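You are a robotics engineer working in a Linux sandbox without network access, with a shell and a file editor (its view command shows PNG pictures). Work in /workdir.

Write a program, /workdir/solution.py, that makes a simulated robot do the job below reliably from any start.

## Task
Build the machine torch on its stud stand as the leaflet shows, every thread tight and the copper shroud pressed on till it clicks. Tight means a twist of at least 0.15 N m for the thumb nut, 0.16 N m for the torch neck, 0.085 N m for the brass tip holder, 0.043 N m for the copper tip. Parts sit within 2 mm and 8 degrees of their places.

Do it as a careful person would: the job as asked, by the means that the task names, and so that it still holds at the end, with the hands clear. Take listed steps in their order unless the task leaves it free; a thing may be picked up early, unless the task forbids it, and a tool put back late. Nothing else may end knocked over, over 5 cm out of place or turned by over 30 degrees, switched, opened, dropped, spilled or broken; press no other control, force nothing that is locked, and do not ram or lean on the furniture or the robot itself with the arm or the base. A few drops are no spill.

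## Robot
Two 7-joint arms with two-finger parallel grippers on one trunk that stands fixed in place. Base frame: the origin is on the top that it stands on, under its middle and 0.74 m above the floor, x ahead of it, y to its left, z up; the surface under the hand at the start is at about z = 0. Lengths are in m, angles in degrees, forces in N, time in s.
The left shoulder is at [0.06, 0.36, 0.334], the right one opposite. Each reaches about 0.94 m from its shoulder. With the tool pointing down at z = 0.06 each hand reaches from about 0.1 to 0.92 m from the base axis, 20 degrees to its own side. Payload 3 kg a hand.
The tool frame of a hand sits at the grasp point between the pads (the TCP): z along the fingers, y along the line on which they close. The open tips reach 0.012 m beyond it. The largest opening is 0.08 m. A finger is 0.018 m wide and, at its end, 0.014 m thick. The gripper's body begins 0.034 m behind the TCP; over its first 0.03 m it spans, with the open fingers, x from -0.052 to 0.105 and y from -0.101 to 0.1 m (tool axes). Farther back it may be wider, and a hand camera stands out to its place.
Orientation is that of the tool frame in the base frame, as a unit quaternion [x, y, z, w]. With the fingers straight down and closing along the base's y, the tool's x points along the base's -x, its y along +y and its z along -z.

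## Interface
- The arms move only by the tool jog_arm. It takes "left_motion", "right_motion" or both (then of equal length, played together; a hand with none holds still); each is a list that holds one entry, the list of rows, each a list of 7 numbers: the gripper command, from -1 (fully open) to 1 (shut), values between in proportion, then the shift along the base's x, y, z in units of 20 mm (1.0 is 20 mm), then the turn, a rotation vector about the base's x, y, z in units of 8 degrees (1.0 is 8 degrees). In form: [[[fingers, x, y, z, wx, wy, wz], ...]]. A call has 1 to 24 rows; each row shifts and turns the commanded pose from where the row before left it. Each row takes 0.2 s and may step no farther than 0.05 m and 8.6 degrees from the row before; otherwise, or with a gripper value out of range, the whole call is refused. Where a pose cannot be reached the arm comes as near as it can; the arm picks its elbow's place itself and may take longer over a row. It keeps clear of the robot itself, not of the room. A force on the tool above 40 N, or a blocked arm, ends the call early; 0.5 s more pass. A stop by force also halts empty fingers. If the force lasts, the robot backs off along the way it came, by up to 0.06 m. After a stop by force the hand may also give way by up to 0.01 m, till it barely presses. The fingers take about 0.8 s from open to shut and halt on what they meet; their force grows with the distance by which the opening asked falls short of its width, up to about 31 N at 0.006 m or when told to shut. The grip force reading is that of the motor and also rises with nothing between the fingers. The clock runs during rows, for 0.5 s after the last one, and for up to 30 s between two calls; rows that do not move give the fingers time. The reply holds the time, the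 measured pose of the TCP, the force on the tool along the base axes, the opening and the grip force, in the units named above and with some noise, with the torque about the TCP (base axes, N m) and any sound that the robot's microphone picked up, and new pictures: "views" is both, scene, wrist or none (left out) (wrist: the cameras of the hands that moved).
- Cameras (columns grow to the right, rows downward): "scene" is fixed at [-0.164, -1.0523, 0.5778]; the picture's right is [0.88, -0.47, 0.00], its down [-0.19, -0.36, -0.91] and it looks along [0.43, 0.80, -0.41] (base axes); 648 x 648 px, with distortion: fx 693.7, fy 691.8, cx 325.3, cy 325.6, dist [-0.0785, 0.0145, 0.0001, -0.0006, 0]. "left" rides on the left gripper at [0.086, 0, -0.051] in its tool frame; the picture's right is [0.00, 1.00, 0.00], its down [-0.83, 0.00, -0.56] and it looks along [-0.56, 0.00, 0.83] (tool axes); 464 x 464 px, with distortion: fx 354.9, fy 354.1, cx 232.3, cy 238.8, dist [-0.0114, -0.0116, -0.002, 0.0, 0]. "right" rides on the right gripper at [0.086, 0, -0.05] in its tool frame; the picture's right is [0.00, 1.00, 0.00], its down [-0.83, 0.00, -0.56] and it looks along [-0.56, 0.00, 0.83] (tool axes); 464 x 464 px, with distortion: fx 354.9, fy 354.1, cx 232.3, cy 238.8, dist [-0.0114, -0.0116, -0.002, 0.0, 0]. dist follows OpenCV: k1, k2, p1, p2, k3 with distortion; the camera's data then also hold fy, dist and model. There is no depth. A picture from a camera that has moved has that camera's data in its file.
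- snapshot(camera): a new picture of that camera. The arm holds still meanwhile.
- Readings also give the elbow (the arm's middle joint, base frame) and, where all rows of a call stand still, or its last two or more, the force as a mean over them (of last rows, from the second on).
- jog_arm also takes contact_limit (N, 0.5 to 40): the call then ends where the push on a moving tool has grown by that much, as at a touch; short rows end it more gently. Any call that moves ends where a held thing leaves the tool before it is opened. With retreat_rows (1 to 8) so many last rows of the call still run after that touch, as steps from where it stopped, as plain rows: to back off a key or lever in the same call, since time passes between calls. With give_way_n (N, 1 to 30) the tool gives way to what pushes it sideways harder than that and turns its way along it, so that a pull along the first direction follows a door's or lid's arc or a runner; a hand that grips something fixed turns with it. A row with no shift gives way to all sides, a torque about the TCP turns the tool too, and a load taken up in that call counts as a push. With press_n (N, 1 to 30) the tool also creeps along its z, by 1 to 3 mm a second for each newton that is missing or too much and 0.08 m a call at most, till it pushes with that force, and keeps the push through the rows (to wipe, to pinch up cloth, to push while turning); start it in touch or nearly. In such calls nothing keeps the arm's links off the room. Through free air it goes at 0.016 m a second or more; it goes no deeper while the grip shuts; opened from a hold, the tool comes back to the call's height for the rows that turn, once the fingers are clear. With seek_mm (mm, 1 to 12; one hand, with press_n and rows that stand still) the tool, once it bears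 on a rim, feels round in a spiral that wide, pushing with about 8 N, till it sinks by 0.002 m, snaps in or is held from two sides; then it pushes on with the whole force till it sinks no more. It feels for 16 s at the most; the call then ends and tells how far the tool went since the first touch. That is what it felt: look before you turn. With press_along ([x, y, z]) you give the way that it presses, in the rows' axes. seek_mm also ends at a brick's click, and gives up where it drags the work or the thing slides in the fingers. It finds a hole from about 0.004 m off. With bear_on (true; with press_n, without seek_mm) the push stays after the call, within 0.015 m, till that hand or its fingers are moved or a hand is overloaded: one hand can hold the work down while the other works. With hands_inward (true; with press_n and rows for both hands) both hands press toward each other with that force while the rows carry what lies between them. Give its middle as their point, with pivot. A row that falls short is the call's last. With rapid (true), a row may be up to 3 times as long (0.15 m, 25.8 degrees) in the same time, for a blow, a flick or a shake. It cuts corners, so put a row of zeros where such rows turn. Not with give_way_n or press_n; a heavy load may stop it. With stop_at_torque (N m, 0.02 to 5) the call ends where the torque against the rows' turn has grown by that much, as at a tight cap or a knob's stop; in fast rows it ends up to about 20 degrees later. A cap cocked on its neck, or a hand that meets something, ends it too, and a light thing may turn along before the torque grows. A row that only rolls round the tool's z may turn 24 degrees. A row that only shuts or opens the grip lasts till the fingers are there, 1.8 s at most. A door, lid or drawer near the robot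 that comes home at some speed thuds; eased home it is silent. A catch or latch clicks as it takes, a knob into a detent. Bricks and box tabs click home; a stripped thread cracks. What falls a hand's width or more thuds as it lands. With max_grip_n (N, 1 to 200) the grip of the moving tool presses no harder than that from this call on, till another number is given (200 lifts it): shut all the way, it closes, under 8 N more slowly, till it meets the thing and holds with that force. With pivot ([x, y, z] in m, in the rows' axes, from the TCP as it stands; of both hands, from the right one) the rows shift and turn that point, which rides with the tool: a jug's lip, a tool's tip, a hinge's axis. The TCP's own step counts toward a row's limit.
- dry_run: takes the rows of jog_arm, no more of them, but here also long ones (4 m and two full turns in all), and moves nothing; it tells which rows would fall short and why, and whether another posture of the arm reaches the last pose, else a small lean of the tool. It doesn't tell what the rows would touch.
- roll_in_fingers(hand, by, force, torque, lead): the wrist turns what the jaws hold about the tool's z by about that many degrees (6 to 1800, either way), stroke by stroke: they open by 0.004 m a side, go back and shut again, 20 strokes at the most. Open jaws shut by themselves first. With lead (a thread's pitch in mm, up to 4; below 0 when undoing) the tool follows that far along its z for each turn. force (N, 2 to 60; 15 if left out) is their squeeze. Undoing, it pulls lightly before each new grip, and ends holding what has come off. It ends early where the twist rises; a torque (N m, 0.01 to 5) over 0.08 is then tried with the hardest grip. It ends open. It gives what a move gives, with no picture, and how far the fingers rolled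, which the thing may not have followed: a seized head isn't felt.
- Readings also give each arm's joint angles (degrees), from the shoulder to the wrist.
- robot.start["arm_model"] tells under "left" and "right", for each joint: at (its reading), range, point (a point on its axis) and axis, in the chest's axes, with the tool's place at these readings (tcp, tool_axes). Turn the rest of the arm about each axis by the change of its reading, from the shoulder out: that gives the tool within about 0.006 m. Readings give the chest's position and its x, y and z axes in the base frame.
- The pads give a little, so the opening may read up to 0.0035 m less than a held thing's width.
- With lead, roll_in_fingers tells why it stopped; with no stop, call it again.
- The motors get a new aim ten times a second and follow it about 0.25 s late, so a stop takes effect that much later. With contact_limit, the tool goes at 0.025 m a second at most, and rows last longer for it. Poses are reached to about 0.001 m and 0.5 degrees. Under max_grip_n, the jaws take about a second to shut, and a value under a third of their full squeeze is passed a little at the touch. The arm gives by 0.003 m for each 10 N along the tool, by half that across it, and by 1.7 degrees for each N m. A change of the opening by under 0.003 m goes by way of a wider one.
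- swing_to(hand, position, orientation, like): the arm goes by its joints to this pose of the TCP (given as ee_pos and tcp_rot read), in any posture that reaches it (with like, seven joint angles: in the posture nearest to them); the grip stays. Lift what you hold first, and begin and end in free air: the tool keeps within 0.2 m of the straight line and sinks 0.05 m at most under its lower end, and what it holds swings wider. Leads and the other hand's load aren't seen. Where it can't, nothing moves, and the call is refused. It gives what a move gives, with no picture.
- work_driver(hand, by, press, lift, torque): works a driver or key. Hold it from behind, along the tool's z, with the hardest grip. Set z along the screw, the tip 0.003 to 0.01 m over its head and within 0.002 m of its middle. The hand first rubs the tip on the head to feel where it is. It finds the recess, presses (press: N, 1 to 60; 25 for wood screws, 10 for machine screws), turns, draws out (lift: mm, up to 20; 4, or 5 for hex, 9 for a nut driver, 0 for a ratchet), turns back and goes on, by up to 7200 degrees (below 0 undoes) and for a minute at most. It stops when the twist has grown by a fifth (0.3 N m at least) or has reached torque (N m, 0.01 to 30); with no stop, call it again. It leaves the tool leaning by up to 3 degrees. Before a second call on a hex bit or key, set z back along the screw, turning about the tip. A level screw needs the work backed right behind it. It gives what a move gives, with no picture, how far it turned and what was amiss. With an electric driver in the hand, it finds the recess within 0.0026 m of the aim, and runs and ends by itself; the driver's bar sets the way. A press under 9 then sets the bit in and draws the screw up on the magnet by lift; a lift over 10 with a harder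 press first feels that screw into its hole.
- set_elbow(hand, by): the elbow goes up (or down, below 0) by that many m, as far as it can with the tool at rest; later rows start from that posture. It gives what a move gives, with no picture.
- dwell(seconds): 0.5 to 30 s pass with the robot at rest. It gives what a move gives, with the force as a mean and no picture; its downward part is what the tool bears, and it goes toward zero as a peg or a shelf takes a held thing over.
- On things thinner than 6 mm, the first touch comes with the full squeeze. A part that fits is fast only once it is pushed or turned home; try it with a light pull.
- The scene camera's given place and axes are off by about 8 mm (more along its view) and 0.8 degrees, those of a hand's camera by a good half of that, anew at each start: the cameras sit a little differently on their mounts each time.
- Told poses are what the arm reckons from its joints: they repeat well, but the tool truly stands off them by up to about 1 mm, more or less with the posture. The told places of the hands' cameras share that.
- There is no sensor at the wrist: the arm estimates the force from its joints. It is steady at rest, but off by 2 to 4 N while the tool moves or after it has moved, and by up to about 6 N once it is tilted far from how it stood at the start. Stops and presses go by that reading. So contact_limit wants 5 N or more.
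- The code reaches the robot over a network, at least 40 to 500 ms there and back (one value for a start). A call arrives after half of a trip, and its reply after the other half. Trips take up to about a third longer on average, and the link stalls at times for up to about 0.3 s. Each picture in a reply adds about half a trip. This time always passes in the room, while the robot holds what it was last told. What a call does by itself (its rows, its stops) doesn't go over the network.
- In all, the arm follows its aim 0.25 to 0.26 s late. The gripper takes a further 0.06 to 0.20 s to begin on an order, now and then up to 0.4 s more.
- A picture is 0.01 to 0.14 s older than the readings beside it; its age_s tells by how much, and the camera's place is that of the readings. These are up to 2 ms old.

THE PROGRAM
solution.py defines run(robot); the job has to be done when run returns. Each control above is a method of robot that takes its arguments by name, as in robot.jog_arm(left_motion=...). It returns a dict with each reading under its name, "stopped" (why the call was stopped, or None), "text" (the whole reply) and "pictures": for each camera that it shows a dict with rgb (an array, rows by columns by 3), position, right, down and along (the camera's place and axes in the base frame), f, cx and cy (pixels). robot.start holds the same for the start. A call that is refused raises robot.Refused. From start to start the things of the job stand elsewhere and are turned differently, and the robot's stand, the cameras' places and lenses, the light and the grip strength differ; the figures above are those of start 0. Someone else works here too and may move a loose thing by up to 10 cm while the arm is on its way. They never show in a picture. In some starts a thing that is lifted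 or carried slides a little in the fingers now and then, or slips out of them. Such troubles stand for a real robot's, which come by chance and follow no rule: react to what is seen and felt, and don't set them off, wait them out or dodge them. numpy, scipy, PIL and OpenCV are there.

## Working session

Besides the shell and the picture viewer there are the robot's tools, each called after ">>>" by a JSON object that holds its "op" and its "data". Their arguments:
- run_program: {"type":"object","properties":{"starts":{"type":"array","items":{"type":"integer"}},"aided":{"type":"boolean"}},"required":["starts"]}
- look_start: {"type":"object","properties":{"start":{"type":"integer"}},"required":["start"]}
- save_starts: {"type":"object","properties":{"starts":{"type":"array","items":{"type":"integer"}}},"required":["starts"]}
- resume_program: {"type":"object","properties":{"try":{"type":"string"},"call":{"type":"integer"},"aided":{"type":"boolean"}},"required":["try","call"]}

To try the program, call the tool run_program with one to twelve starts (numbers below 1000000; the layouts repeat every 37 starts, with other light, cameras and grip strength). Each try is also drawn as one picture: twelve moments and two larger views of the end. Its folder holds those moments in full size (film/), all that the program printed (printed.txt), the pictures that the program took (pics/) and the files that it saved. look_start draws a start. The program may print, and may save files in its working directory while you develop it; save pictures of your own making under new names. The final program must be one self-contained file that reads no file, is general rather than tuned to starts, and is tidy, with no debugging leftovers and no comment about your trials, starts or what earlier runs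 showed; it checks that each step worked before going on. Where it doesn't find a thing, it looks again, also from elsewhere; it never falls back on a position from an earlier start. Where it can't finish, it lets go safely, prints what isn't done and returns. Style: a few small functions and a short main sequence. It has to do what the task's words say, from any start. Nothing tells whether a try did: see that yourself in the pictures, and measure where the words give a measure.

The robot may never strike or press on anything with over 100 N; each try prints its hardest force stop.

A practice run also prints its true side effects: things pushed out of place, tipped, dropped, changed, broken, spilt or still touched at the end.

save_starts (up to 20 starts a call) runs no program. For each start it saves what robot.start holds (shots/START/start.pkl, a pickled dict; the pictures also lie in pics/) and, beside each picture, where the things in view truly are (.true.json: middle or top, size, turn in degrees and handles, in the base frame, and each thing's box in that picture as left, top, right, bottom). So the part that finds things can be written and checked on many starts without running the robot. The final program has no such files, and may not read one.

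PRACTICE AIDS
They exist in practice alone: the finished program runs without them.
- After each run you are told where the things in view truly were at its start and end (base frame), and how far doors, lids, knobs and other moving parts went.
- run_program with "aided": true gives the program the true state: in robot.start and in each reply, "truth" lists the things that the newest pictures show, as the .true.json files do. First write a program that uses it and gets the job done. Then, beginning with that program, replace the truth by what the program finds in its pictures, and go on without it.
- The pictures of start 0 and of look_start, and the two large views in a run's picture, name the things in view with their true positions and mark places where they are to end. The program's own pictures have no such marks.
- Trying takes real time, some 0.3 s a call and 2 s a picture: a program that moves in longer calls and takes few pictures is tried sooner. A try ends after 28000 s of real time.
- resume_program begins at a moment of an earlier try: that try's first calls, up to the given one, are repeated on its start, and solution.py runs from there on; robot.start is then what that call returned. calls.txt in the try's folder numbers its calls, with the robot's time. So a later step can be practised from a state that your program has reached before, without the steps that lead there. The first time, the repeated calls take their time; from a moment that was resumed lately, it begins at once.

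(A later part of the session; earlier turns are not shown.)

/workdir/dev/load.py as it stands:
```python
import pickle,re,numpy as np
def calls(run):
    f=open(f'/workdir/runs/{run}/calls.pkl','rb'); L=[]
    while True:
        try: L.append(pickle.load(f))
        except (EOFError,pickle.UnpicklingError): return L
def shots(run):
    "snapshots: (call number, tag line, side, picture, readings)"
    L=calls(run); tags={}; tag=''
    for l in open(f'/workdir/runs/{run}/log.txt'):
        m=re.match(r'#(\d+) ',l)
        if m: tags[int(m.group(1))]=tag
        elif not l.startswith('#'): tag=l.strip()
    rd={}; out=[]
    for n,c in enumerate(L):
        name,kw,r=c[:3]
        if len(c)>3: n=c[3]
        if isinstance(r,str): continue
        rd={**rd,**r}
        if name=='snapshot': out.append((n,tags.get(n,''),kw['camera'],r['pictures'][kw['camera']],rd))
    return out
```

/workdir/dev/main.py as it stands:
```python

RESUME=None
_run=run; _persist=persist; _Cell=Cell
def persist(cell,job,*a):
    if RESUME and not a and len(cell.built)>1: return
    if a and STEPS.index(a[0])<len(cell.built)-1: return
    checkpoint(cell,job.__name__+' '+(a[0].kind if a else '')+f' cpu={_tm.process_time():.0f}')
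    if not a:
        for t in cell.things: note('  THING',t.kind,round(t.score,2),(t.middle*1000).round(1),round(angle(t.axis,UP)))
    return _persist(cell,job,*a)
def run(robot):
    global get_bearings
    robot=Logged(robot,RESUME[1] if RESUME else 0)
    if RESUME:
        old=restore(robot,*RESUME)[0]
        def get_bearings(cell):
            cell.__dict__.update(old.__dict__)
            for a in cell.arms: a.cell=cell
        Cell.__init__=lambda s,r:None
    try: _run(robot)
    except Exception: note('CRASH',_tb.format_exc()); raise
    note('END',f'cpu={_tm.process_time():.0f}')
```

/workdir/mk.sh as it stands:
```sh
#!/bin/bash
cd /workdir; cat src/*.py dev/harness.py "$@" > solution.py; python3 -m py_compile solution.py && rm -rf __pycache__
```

```bash
cd /workdir; cat src/c_vision.py
```

```text
# ------------------------------------------------------------------ pictures

EDGE = 0.018   # the change of tone over a pixel that counts as half an edge
DETAIL = 1.5e-4
BLUR = 0.4 * MM
QUARTER = np.array([[0, 1], [-1, 0]], np.float32)


def sample(image, xy, how=cv2.INTER_LINEAR, border=cv2.BORDER_REPLICATE):
    """The image's values at the points (any leading shape)."""
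    flat = np.asarray(xy, np.float32).reshape(-1, 2)
    places = np.resize(flat, (math.ceil(max(len(flat), 1) / 200), 200, 2))
    values = cv2.remap(image, places, None, how, borderMode=border)
    return values.reshape(-1, *image.shape[2:])[:len(flat)].reshape(*xy.shape[:-1], *image.shape[2:])


def pixels(image, xy):
    return sample(image, xy, cv2.INTER_NEAREST, cv2.BORDER_CONSTANT)


def hidden(P, eye, things):
    """Which of the points lie behind the things."""
    way, covered = unit(eye - P), np.zeros(len(P), bool)
    for thing in things:
        ahead = np.maximum(((thing.middle - P) * way).sum(1), 0)
        size = thing.shape.size
        if (np.linalg.norm(P + ahead[:, None] * way - thing.middle, axis=1) < size).any():
            ahead = np.maximum(ahead - size, 1.5 * MM)
            for _ in range(10):
                distance = thing.distance(P + ahead[:, None] * way)
                covered |= distance < -0.2 * MM
                ahead += np.maximum(distance + 0.5 * MM, 1.5 * MM)
    return covered


class View:
    """A picture of a hand's camera, with the camera's corrected pose."""

    def __init__(self, picture, arm):
        self.arm, self.rgb = arm, picture["rgb"]
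        self.told = frame(picture["position"], picture["along"], picture["right"])
        self.T = self.told @ arm.mount
        self.focal, self.centre = (picture["f"], picture["fy"]), (picture["cx"], picture["cy"])
        self.dist = [float(k) for k in picture["dist"]]
        self.size = self.rgb.shape[0]
        self.carried = arm.carried
        self.robot = np.full(self.rgb.shape[:2], 9999, np.uint16)   # how many mm away the robot's own body is

    @property
    def eye(self):
        return self.T[:3, 3]

    @cached_property
    def tones(self):
        """Lightness, red against green, and yellow against blue."""
        rgb = cv2.GaussianBlur(self.rgb.astype(np.float32) / np.float32(self.arm.white), (0, 0), 0.7)
        r, g, b = cv2.split(np.sqrt(rgb + np.float32(0.05)))
        return cv2.merge([(r + g + b) / 3, 1.2 * (r - g), 1.2 * ((r + g) / 2 - b)])

    @cached_property
    def colours(self):
        """For each pixel, the bits of the colours that it may be."""
        light, a, b = cv2.split(cv2.GaussianBlur(self.tones, (0, 0), 0.7))
        image = cv2.merge([np.degrees(np.arctan2(b, a)), np.hypot(a, b) / light, light])
        bits = sum(cv2.inRange(image, *(tuple(map(float, end)) for end in COLOURS[name])) & BIT[name] for name in COLOURS)
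        return np.where(self.robot < 9999, bits & (255 - GREYS), bits)

    @cached_property
    def detail(self):
        """From 0 to 1, how much the lightness changes in every direction near each pixel."""
        least = cv2.cornerMinEigenVal(self.tones[..., 0], 9, 3)
        return least / (least + np.float32(DETAIL))

    def unexplained(self, things):
        """The colours that are left when those of the known things are taken out."""
        bits = self.colours.copy()
        for thing in things:
            for solid in thing.shape.solids:
                xy = self.project(apply(thing.T, solid.corners)).round().astype(np.int32)
                low, high = np.clip([xy.min(0) - 3, xy.max(0) + 4], 0, self.size)
                if (high > low).all():
                    hull, part = cv2.convexHull(xy - low), bits[low[1]:high[1], low[0]:high[0]]
                    gone = 255 if thing.kind == "leaflet" else KIN.get(solid.colour, GREYS)
                    mask = cv2.fillConvexPoly(np.zeros_like(part), hull, gone)
                    part &= ~cv2.polylines(mask, [hull], True, gone | GREYS, 4)
        return bits

    def project(self, P):
        T = inv(self.T).astype(P.dtype)
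        x, y, z = np.moveaxis(P @ T[:3, :3].T + T[:3, 3], -1, 0)
        x, y = (np.clip(v / np.maximum(z, 1e-3), -1.3, 1.3) for v in (x, y))
        k1, k2, p1, p2, _ = self.dist
        rr = x * x + y * y
        stretch = 1 + rr * (k1 + rr * k2) + 2 * (p2 * x + p1 * y)
        return np.stack([(x * stretch + rr * p2) * self.focal[0] + self.centre[0],
                         (y * stretch + rr * p1) * self.focal[1] + self.centre[1]], -1)

    def rays(self, xy):
        """The rays through the pixels, in the camera's frame."""
        K = np.array([[self.focal[0], 0, self.centre[0]], [0, self.focal[1], self.centre[1]], [0, 0, 1]])
        flat = cv2.undistortPoints(np.asarray(xy, float).reshape(-1, 1, 2), K, np.array(self.dist))[:, 0]
        return np.column_stack([flat, np.ones(len(flat))])

    def depth(self, P):
        return np.maximum((P - self.eye) @ self.T[:3, 2], 0.01)

    def shows(self, P, xy=None):
        """Which of the points are in the picture and not behind the robot."""
        xy = self.project(P) if xy is None else xy
        inside = np.abs(xy - self.size / 2) < self.size / 2 - 4
        return inside[..., 0] & inside[..., 1] & (pixels(self.robot, xy) * MM > self.depth(P))

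    def outline(self, thing, others=()):
        """The thing's edge points in sight (in the room, in the picture), their normals, and its faces in sight."""
        edges, tangents, skin, colours = thing.shape.seen_from(apply(inv(thing.T), self.eye))
        P = apply(thing.T, np.vstack([edges, skin]))
        xy = self.project(P)
        covers = [*others, *(load for load in self.carried if load.kind != thing.kind)]
        shown = self.shows(P, xy) & ~hidden(P, self.eye, covers)
        a, b = np.flatnonzero(shown[:len(edges)]), shown[len(edges):]
        along = unit(self.project(P[a] + 1e-4 * tangents[a] @ thing.T[:3, :3].T) - xy[a])
        return P[a], xy[a], along @ QUARTER, xy[len(edges):][b], colours[b], shown.mean()

    def find_edges(self, xy, normals, width):
        """For each point, the offset along its normal to the likeliest edge, and how clear that edge is (0 to 1)."""
        offsets = np.arange(-width - 1, width + 1.01, 0.5)
        line = xy[:, None] + offsets[:, None] * normals[:, None]
        profile = sum(sample(self.tones, line + k * (normals @ QUARTER)[:, None]) for k in (-1, 0, 1)) / 3
        slope = np.linalg.norm(profile[:, 2:] - profile[:, :-2], axis=2)
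        left, middle, right = slope[:, :-2], slope[:, 1:-1], slope[:, 2:]
        offsets = offsets[2:-2]
        merit = np.sqrt(middle) * (middle >= left) * (middle >= right) * np.exp(-0.7 * (offsets / width) ** 2)
        best = np.arange(len(xy)), merit.argmax(1)
        l, m, r = left[best], middle[best], right[best]
        between = np.clip(0.25 * (l - r) / np.minimum(l - 2 * m + r, -1e-9), -0.3, 0.3)
        return offsets[best[1]] + between, (merit[best] > 0) * m * m / (m * m + EDGE * EDGE)


# ------------------------------------------------------------------ finding things in pictures

FREE = (20, 20, 20, 20, 20, 20)        # how far a guess may be off: mm along x, y, z and degrees about them
LEVEL = (20, 20, 0.3, 0.001, 0.001, 20)
LIKELY, SURE = 0.22, 0.3               # the least ratings of a thing that is taken to be there, from afar and close by


def leeway(thing, spread, about=None):
    """A matrix whose columns are the shifts and turns that the spread allows, along and about the axes of a pose."""
    about = pose(thing.middle) if about is None else about
    columns = np.kron(np.eye(2), about[:3, :3])
    columns[:3, 3:] = np.cross(about[:3, :3].T, thing.middle - about[:3, 3]).T
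    return columns * np.array(spread) * np.repeat([MM, np.pi / 180], 3)


def fit(thing, views, spread=FREE, others=(), about=None, first=None):
    """The thing moved so that its edges lie on those in the views, beginning with its middle at first."""
    columns, centre, size = leeway(thing, spread, about), pose(thing.shape.middle), thing.shape.size
    prior, start = inv(columns).T @ inv(columns), thing.T @ centre
    T = start if first is None else first
    for width in (14, 9, 6, 6, 4, 3, 2, 2, 1.5)[0 if size > 0.09 else 2 if size > 0.04 else 4:]:
        H, g = prior, prior @ np.r_[start[:3, 3] - T[:3, 3], np.radians(turn_of(start[:3, :3] @ T[:3, :3].T))]
        for view in views:
            P, xy, normals = view.outline(Thing(thing.kind, T @ inv(centre)), others)[:3]
            if len(P) < 5:
                continue
            offsets, clear = view.find_edges(xy, normals, width)
            push = np.column_stack([((view.project(P + 1e-4 * e) - xy) * normals).sum(1) * 1e4 for e in np.eye(3)])
            swell = (push * (P - T[:3, 3])).sum(1) * BLUR / size   # an outline may seem a little too large or too small
            J = np.column_stack([push, np.cross(P - T[:3, 3], push), offsets, swell])
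            sums = J.T @ (J * (clear / (1 + (offsets / (0.35 * width)) ** 2))[:, None])
            sums -= np.outer(sums[7], sums[7]) / (sums[7, 7] + 1)
            H, g = H + sums[:6, :6], g + sums[:6, 6]
        T = nudged(T, np.linalg.solve(H, g))
    return Thing(thing.kind, T @ inv(centre))


def rate(thing, views, others=()):
    """How well the views bear the thing out, from 0 to 1, by its edges and its colours."""
    sums, weight = np.zeros(3), 0
    for view in views:
        _, xy, normals, faces, bits, share = view.outline(thing, others)
        if len(xy) > 4 and len(faces) > 2:
            offsets, clear = view.find_edges(xy, normals, 2)
            halo = view.project(apply(thing.T, thing.shape.halo(apply(inv(thing.T), view.eye))))
            left = view.unexplained(others)
            colour = 0.35 * (pixels(view.colours, faces) & bits > 0) + 0.65 * (pixels(left, faces) & bits > 0)
            sums += share * np.array([np.mean(clear * np.exp(-(offsets / 1.2) ** 2)), colour.mean(),
                                      np.mean(pixels(left, halo) & thing.shape.hues > 0)])
            weight += share
    return merit(*sums / max(weight, 0.01)) * min(1, weight / np.clip(0.6 * len(views), 0.6, 1.4))


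def clash(thing, others):
    """Which share of the thing would lie in the table or in another thing."""
    inside = apply(thing.T, thing.shape.skin - 2.5 * MM * thing.shape.normals)
    return max(np.mean(distances < 0) for distances in [inside[:, 2]] + [other.distance(inside, 0.01) for other in others])


def merit(edge, colour, spill):
    return edge * np.minimum(1, colour / 0.8) ** 0.7 * (1 - spill) ** 1.5


def glance(shape, T, sights, blur):
    """A quick, rough rating of many poses of the shape's middle."""
    sums = weight = 0
    for view, colours in sights:
        toward = np.einsum("nij,ni->nj", T[:, :3, :3], view.eye - T[:, :3, 3])
        used, index = np.unique((toward @ OUTLOOKS.T).argmax(1), return_inverse=True)
        points, bits = (np.array(part)[index] for part in zip(*map(shape.outlook, used)))
        P = apply(T.astype(np.float32), points)
        xy = view.project(P)
        shown = view.shows(P[:, :48], xy[:, :48])
        along = xy[:, 48:96] - xy[:, :48]
        width = max(1.2, float(blur * view.focal[0] / view.depth(T[0, :3, 3])))
        normals = along @ QUARTER * (width / (np.hypot(along[..., :1], along[..., 1:]) + 1e-6))
        step = sample(view.tones, xy[:, :48] + normals) - sample(view.tones, xy[:, :48] - normals)
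        step = np.einsum("nij,nij->ni", step, step)
        seen = pixels(colours, xy[:, 96:])
        sums = sums + np.array([(shown * step / (step + (EDGE * (1.5 + 0.5 * width)) ** 2)).mean(1),
                                (seen[:, :32] & bits > 0).mean(1), (seen[:, 32:] & shape.hues > 0).mean(1)])
        weight = weight + shown.mean(1)
    return merit(*np.minimum(1, sums / np.maximum(weight, min(len(sights), 1.6))))


def track(thing, views, spread, others, about=None):
    """The thing found again, and rated, where it may have moved by about the spread."""
    rng, best = np.random.default_rng(0), thing.T @ pose(thing.shape.middle)
    sights = [(view, view.unexplained(others)) for view in views]
    for scale in (1.5, 0.6, 0.25):
        steps = scale * rng.normal(0, 1, (200, 6)) @ leeway(thing, spread, about).T * (np.arange(200) > 0)[:, None]
        T = pose(best[:3, 3] + steps[:, :3], Rotation.from_rotvec(steps[:, 3:]).as_matrix() @ best[:3, :3])
        best = T[glance(thing.shape, T, sights, 0.3 * scale * max(spread[:3]) * MM).argmax()]
    options = [fit(thing, views, spread, others, about, first) for first in (None, best)]
    for option in options:
        option.score = rate(option, views, others)
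    return options[int(options[1].score > 1.1 * options[0].score)]


def spots(shape, sights, places):
    """Of the places, those where two or more views show a patch of the shape's colours, the best first."""
    bits = np.bitwise_or.reduce(shape.colours[shape.colours != BIT["white"]])
    small_and_grey = not shape.hues and shape.round
    total, count = np.zeros((2, len(places)))
    for view, colours in sights:
        xy = view.project(places)
        shown = view.shows(places, xy)
        if shown.any():
            mask = (colours & GREYS > 0) * view.detail if small_and_grey else (colours & bits > 0).astype(np.float32)
            size = 1 + round(0.8 * shape.width * view.focal[0] / np.median(view.depth(places[shown])))
            patch = cv2.blur(mask, (size, size)) - 0.8 * cv2.blur(mask, (4 * size, 4 * size))
            total[shown] += np.sqrt(sample(patch, xy[shown]).clip(0))
            count += shown
    evidence = (total / (count + 0.2)) ** 2 * (count > 1)
    least = max(0.03, 0.2 * evidence.max(initial=0))
    while evidence.max(initial=0) > least:
        spot = places[evidence.argmax()]
        evidence[np.linalg.norm((places - spot) * [1, 1, 0.4], axis=1) < max(min(1.7 * shape.radius, 0.06), 0.7 * shape.height)] = 0
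        yield spot


def lowering(shape, spot, things):
    """A function that lowers poses of the shape's middle onto the table or the level things near the spot."""
    cells = (np.arange(100) - 50) * 2 * MM
    floor, heights = grid(spot[1] + cells, spot[0] + cells, [0])[:, [1, 0, 2]], np.zeros(100 * 100, np.float32)
    for thing in things:
        if thing.axis[2] > 0.99 and thing.distance(spot[None], 0.1)[0] < 0.08:
            local = apply(inv(thing.T), floor) * [1, 1, 0]
            for solid in thing.shape.solids:
                over = solid.distance(local + (solid.z0 + solid.z1) / 2 * UP) < -1.5 * MM
                heights[over] = np.maximum(heights[over], thing.T[2, 3] + solid.z1)
    feet = shape.edges[::1 + len(shape.edges) // 60] - shape.middle

    def lower(T):
        P = apply(T, feet)
        under = pixels(heights.reshape(100, 100), (P[..., :2] - spot[:2]) / (2 * MM) + 50)
        return shifted(T, (under - P[..., 2]).max(1)[:, None] * UP)
    return lower


def attitudes(kind):
    """The ways in which a thing of that kind may rest, and which of them are level."""
    if kind in FIXTURES:
        tilts = [(0, 0, yaw) for yaw in range(0, 360, 12)]
    elif kind in PLATES:
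        tilts = [(tilt, way, yaw) for tilt, way in ((0, 0), (20, 0), (20, 90), (20, 180), (20, 270)) for yaw in range(0, 180, 15)]
    else:
        ends = (0,) if kind in TWO_ENDED else (0, 180)
        tilts = [(end, 0, yaw) for end in ends for yaw in range(0, 60, 60 if SHAPES[kind].round else 20)]
        tilts += [(tilt, 90, yaw) for tilt in (90, 72, 108)[:3 if kind in LONG_PARTS else 1] for yaw in range(0, 180 * len(ends), 15)]
        tilts += [(abs(end - tilt), 0, yaw + tilt) for end in ends for tilt in (30, 60) for yaw in range(0, 360, 60)]
    tilt, way, yaw = np.array(tilts, float).T
    return turn(UP, yaw + way) @ turn(Y, tilt) @ turn(UP, -way), tilt % 90 == 0


def climb(kind, spot, sights, others):
    """The few likeliest resting poses of the middle near the spot: the best of a grid, bettered by ever smaller steps."""
    shape, rng = SHAPES[kind], np.random.default_rng(0)
    lower = lowering(shape, spot, [] if kind in FIXTURES else others)
    R, level = attitudes(kind)
    shift = 0.11 * shape.width
    offsets = grid(np.arange(-2, 3), np.arange(-2, 3), [0]) * 1.4 * shift + np.linspace(-0.4, 0.4, 25)[rng.permutation(25), None] * (
        R[:, None, :, 2] * max(0, shape.height - shape.width) + R[:, None, :, 0] * (2 * shape.radius - shape.width) * (kind in PLATES))
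    T = pose(spot + offsets, R[:, None])
    for keep in (20, 16, 12, 9, 7, 5, 4, 4):
        T = lower(T.reshape(-1, 4, 4)).reshape(T.shape)
        ratings = glance(shape, T.reshape(-1, 4, 4), sights, 0.6 * shift).reshape(T.shape[:2])
        order = np.argsort(-ratings.max(1) * np.where(level, 1, 0.9))[:keep]
        best, level = T[order, ratings.argmax(1)[order]], level[order]
        steps = rng.normal(0, 1, (len(best), 16, 6)) * shift * np.repeat([1, 1.5 / shape.size], 3) * (np.arange(16) > 0)[:, None]
        steps[level, :, 3:5] = 0
        R = Rotation.from_rotvec(steps[..., 3:].reshape(-1, 3)).as_matrix().reshape(-1, 16, 3, 3)
        T = pose(best[:, None, :3, 3] + steps[..., :3], R @ best[:, None, :3, :3])
        shift = max(0.66 * shift, 0.3 * MM)
    return best


def levelled(thing):
    """The thing turned about its middle till it stands or lies level."""
    tilt, middle = angle(thing.axis, UP), pose(thing.shape.middle)
    slant = unit(np.cross(UP, thing.axis)) * math.radians(90 * round(tilt / 90) - tilt)
    return Thing(thing.kind, nudged(thing.T @ middle, np.r_[0, 0, 0, slant]) @ inv(middle))


def refit(thing, views, others):
    """The thing fitted to the views and rated: level, unless it clearly fits better at a slant."""
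    options = []
    if angle(thing.axis, levelled(thing).axis) < 15:
        options.append((fit(levelled(thing), views, LEVEL), 1.4 if thing.kind in FIXTURES else 1))
    if thing.kind not in FIXTURES:
        options.append((fit(thing, views), 0.9))
    for option, odds in options:
        option.score = rate(option, views, others) * odds * max(0, 1 - 4 * clash(option, others))
    return max((option for option, _ in options), key=lambda option: option.score)


def settle_on(kind, middles, views, others):
    """The best thing that comes of these poses of its middle, or of turning the best of them about."""
    shape = SHAPES[kind]
    distinct = [T for i, T in enumerate(middles) if not any(
        np.linalg.norm(T[:3, 3] - U[:3, 3]) < 2 * MM and angle(T[:3, 2], U[:3, 2]) < 10
        and (shape.round or angle(T[:3, 0], U[:3, 0]) < 5) for U in middles[:i])]
    things = [refit(Thing(kind, T @ pose(-shape.middle)), views, others) for T in distinct[:3]]
    flips = [turn(UP, a) for a in (90, 180, 270)] if kind in FIXTURES else [turn(X, 180)] * (kind not in PLATES + TWO_ENDED)
    for _ in range(2 if kind in FIXTURES else 1):
        best = max(things, key=lambda thing: thing.score)
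        things += [refit(Thing(kind, best.T @ pose(shape.middle, R) @ pose(-shape.middle)), views, others) for R in flips]
    return max(things, key=lambda thing: thing.score)


def nearest_views(views, point):
    return sorted((view for view in views if view.shows(point[None])[0]), key=lambda view: np.linalg.norm(view.eye - point))[:4]


def candidates(kind, views, known, tries):
    """Things of that kind that the views may show besides the known ones."""
    shape, sights = SHAPES[kind], {view: view.unexplained(known) for view in views}
    step = max(3 * MM, shape.width / 8)
    heights = [0.01] if kind in FIXTURES else np.arange(0.006, max(shape.height / 2, shape.width / 2) + 0.02, 0.01)
    eyes = np.array([view.eye for view in views])
    places = grid(np.arange(0.06, 0.62, step), np.arange(eyes[:, 1].min() - 0.2, eyes[:, 1].max() + 0.2, step), heights)
    places = places.astype(np.float32)
    for spot, _ in zip(spots(shape, sights.items(), places), range(tries)):
        close = nearest_views(views, spot)
        near = [thing for thing in known if thing.distance(spot[None], 0.2)[0] < 0.1 + shape.radius]
        yield settle_on(kind, climb(kind, spot, [(view, sights[view]) for view in close], near), close, near)


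def lacking(kind, known):
    return COUNTS.get(kind, 1) - sum(thing.kind == kind for thing in known)


def take_stock(views, known, mistaken=()):
    """Adds to the known things those missing ones that the views show. Where kinds compete, the best fit wins."""
    def worth(thing):
        return thing.score / (1 + any(m.kind == thing.kind and apart(m.T, thing.T)[0] < 0.015 for m in mistaken))

    for group in (FIXTURES, FIXTURES, PLATES, LONG_PARTS, SMALL_PARTS, PARTS):
        found = [thing for kind in group if lacking(kind, known)
                 for thing in candidates(kind, views, known, lacking(kind, known) + 2 + 2 * (not SHAPES[kind].hues))]
        while found := [thing for thing in found if lacking(thing.kind, known) and worth(thing) > LIKELY]:
            known.append(max(found, key=worth))
            found.remove(known[-1])
            for i, thing in enumerate(found):
                if known[-1].distance(thing.middle[None], 0.2)[0] < thing.shape.size + 0.02:
                    found[i] = refit(thing, nearest_views(views, thing.middle), known)
```

```bash
cd /workdir; ./mk.sh dev/main.py; cat dev/lg.sh; cat dev/sh.py; cat dev/viz.py
```

```text
#!/bin/bash
grep -v "swing_to \(left\|right\)\[.*N *$" /workdir/runs/$1/log.txt | sed -e "s/jog_arm //; s/'\(left\|right\)_motion': /\1 /; s/ rt=[0-9]*//; s/ t=None//; s/{'camera': '\([a-z]*\)'}/\1/; s/\"[a-z]* joints allow a turn about the tool's z of: \([^\"]*\)\"//; s/'//g" | cut -c1-${2:-330}
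import sys; sys.path.insert(0,'/workdir/dev')
from load import *
import cv2
run=sys.argv[1]; S=shots(run); want=[int(a) for a in sys.argv[2].split(',')] if len(sys.argv)>2 and sys.argv[2]!='all' else [s[0] for s in S]
z=float(sys.argv[3]) if len(sys.argv)>3 else 1; cols=int(sys.argv[4]) if len(sys.argv)>4 else 3
T=[]
for n,tag,side,p,rd in S:
    if n in want:
        im=(255*(p['rgb'][:,:,::-1]/255.)**0.7).astype('uint8')
        if p['down'][2]>0: im=im[::-1,::-1]
        im=cv2.resize(im,(int(464*z),)*2,interpolation=cv2.INTER_AREA if z<1 else cv2.INTER_CUBIC); cv2.putText(im,f'{n} {side}',(3,14),0,0.5,(0,255,255),1); T.append(im)
cols=min(cols,len(T))
while len(T)%cols: T.append(T[0]*0)
cv2.imwrite('/tmp/a.png',np.vstack([np.hstack(T[i:i+cols]) for i in range(0,len(T),cols)]))
def draw(view,things,z=3,box=None,gamma=0.8):
    im=np.clip(view.rgb/view.arm.white*0.55,0,1)**gamma*255
    if box is None: box=(0,0,view.size,view.size)
    x0,y0,x1,y1=[int(v) for v in box]
    M=np.array([[z,0,-x0*z+(z-1)/2],[0,z,-y0*z+(z-1)/2]],float)
    im=np.ascontiguousarray(cv2.warpAffine(im,M,(int((x1-x0)*z),int((y1-y0)*z)),flags=cv2.INTER_CUBIC).clip(0,255).astype('uint8')[:,:,::-1])
    for t in things:
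        P,xy,n=view.outline(t)[:3]
        for p in xy@M[:,:2].T+M[:,2]: cv2.circle(im,(int(p[0]*16),int(p[1]*16)),14,(0,255,0),-1,cv2.LINE_AA,4)
    return im
def crop(view,thing,px=300,others=(),half=None):
    c=view.project(thing.middle); h=half or 1.25*math.hypot(thing.shape.radius,thing.shape.height/2)*view.focal[0]/view.depth(thing.middle)+4
    h=int(h)+1; c=c.astype(int)
    return cv2.resize(draw(view,[thing,*others],px/(2*h),(c[0]-h,c[1]-h,c[0]+h,c[1]+h)),(px,px))
def sheet(T,out,cols=6,labels=None):
    T=list(T)
    if labels:
        for m,l in zip(T,labels): cv2.putText(m,str(l),(2,12),0,0.42,(0,255,255),1)
    cols=min(cols,len(T))
    while len(T)%cols: T.append(T[0]*0)
    cv2.imwrite(out,np.vstack([np.hstack(T[i:i+cols]) for i in range(0,len(T),cols)]))
```

>>> {"op": "run_program", "data": {"starts": [24], "aided": true}}

```text
start 24: the program ran to its end; ended at 2396 s after 1509 calls; force stops 0; side effects: none; picture: runs/027_start24/film.png
truly, at the start (base frame, m): insulating plate middle [0.26, 0.215, 0.023], turned -90.0 degrees; spring housing middle [0.17, 0.107, 0.008], turned 95.0 degrees; die spring middle [0.367, 0.13, 0.012], turned 51.0 degrees; die spring middle [0.485, 0.312, 0.012], turned -151.0 degrees; die spring middle [0.365, 0.439, 0.012], turned 25.0 degrees; die spring middle [0.249, 0.441, 0.012], turned 112.0 degrees; neck plate middle [0.335, 0.269, 0.031], turned -84.0 degrees; insulator ring middle [0.186, 0.001, 0.005], turned 175.0 degrees; gas diffuser middle [0.369, -0.297, 0.022], turned 152.0 degrees; thumb nut middle [0.352, -0.052, 0.008], turned -20.0 degrees; thumb nut middle [0.43, -0.044, 0.008], turned 2.0 degrees; torch neck middle [0.191, -0.06, 0.043], turned -162.0 degrees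; brass tip holder middle [0.413, -0.263, 0.024], turned -171.0 degrees; copper tip middle [0.189, -0.147, 0.015], turned -98.0 degrees; copper shroud middle [0.189, -0.24, 0.029], turned -60.0 degrees; leaflet middle [0.635, 0.037, 0.133], turned -94.0 degrees
truly, at the end (base frame, m): insulating plate middle [0.291, 0.021, 0.026], turned -90.0 degrees; spring housing middle [0.29, 0.021, 0.038], turned -90.0 degrees; neck plate middle [0.29, 0.02, 0.065], turned -90.0 degrees; thumb nut middle [0.29, 0.068, 0.075], turned -120.0 degrees; thumb nut middle [0.29, -0.028, 0.075], turned 9.0 degrees; torch neck middle [0.29, 0.02, 0.115], turned -135.0 degrees; copper tip middle [0.29, 0.02, 0.181], turned -23.0 degrees; copper shroud middle [0.29, 0.02, 0.169], turned -150.0 degrees; green roll board middle [0.34, -1.141, 0.013], turned -90.0 degrees
trying again: the hand finds no way to set the die spring down
trying again: the die spring is not where it was
trying again: the die spring is not where it was
the torch is built
```

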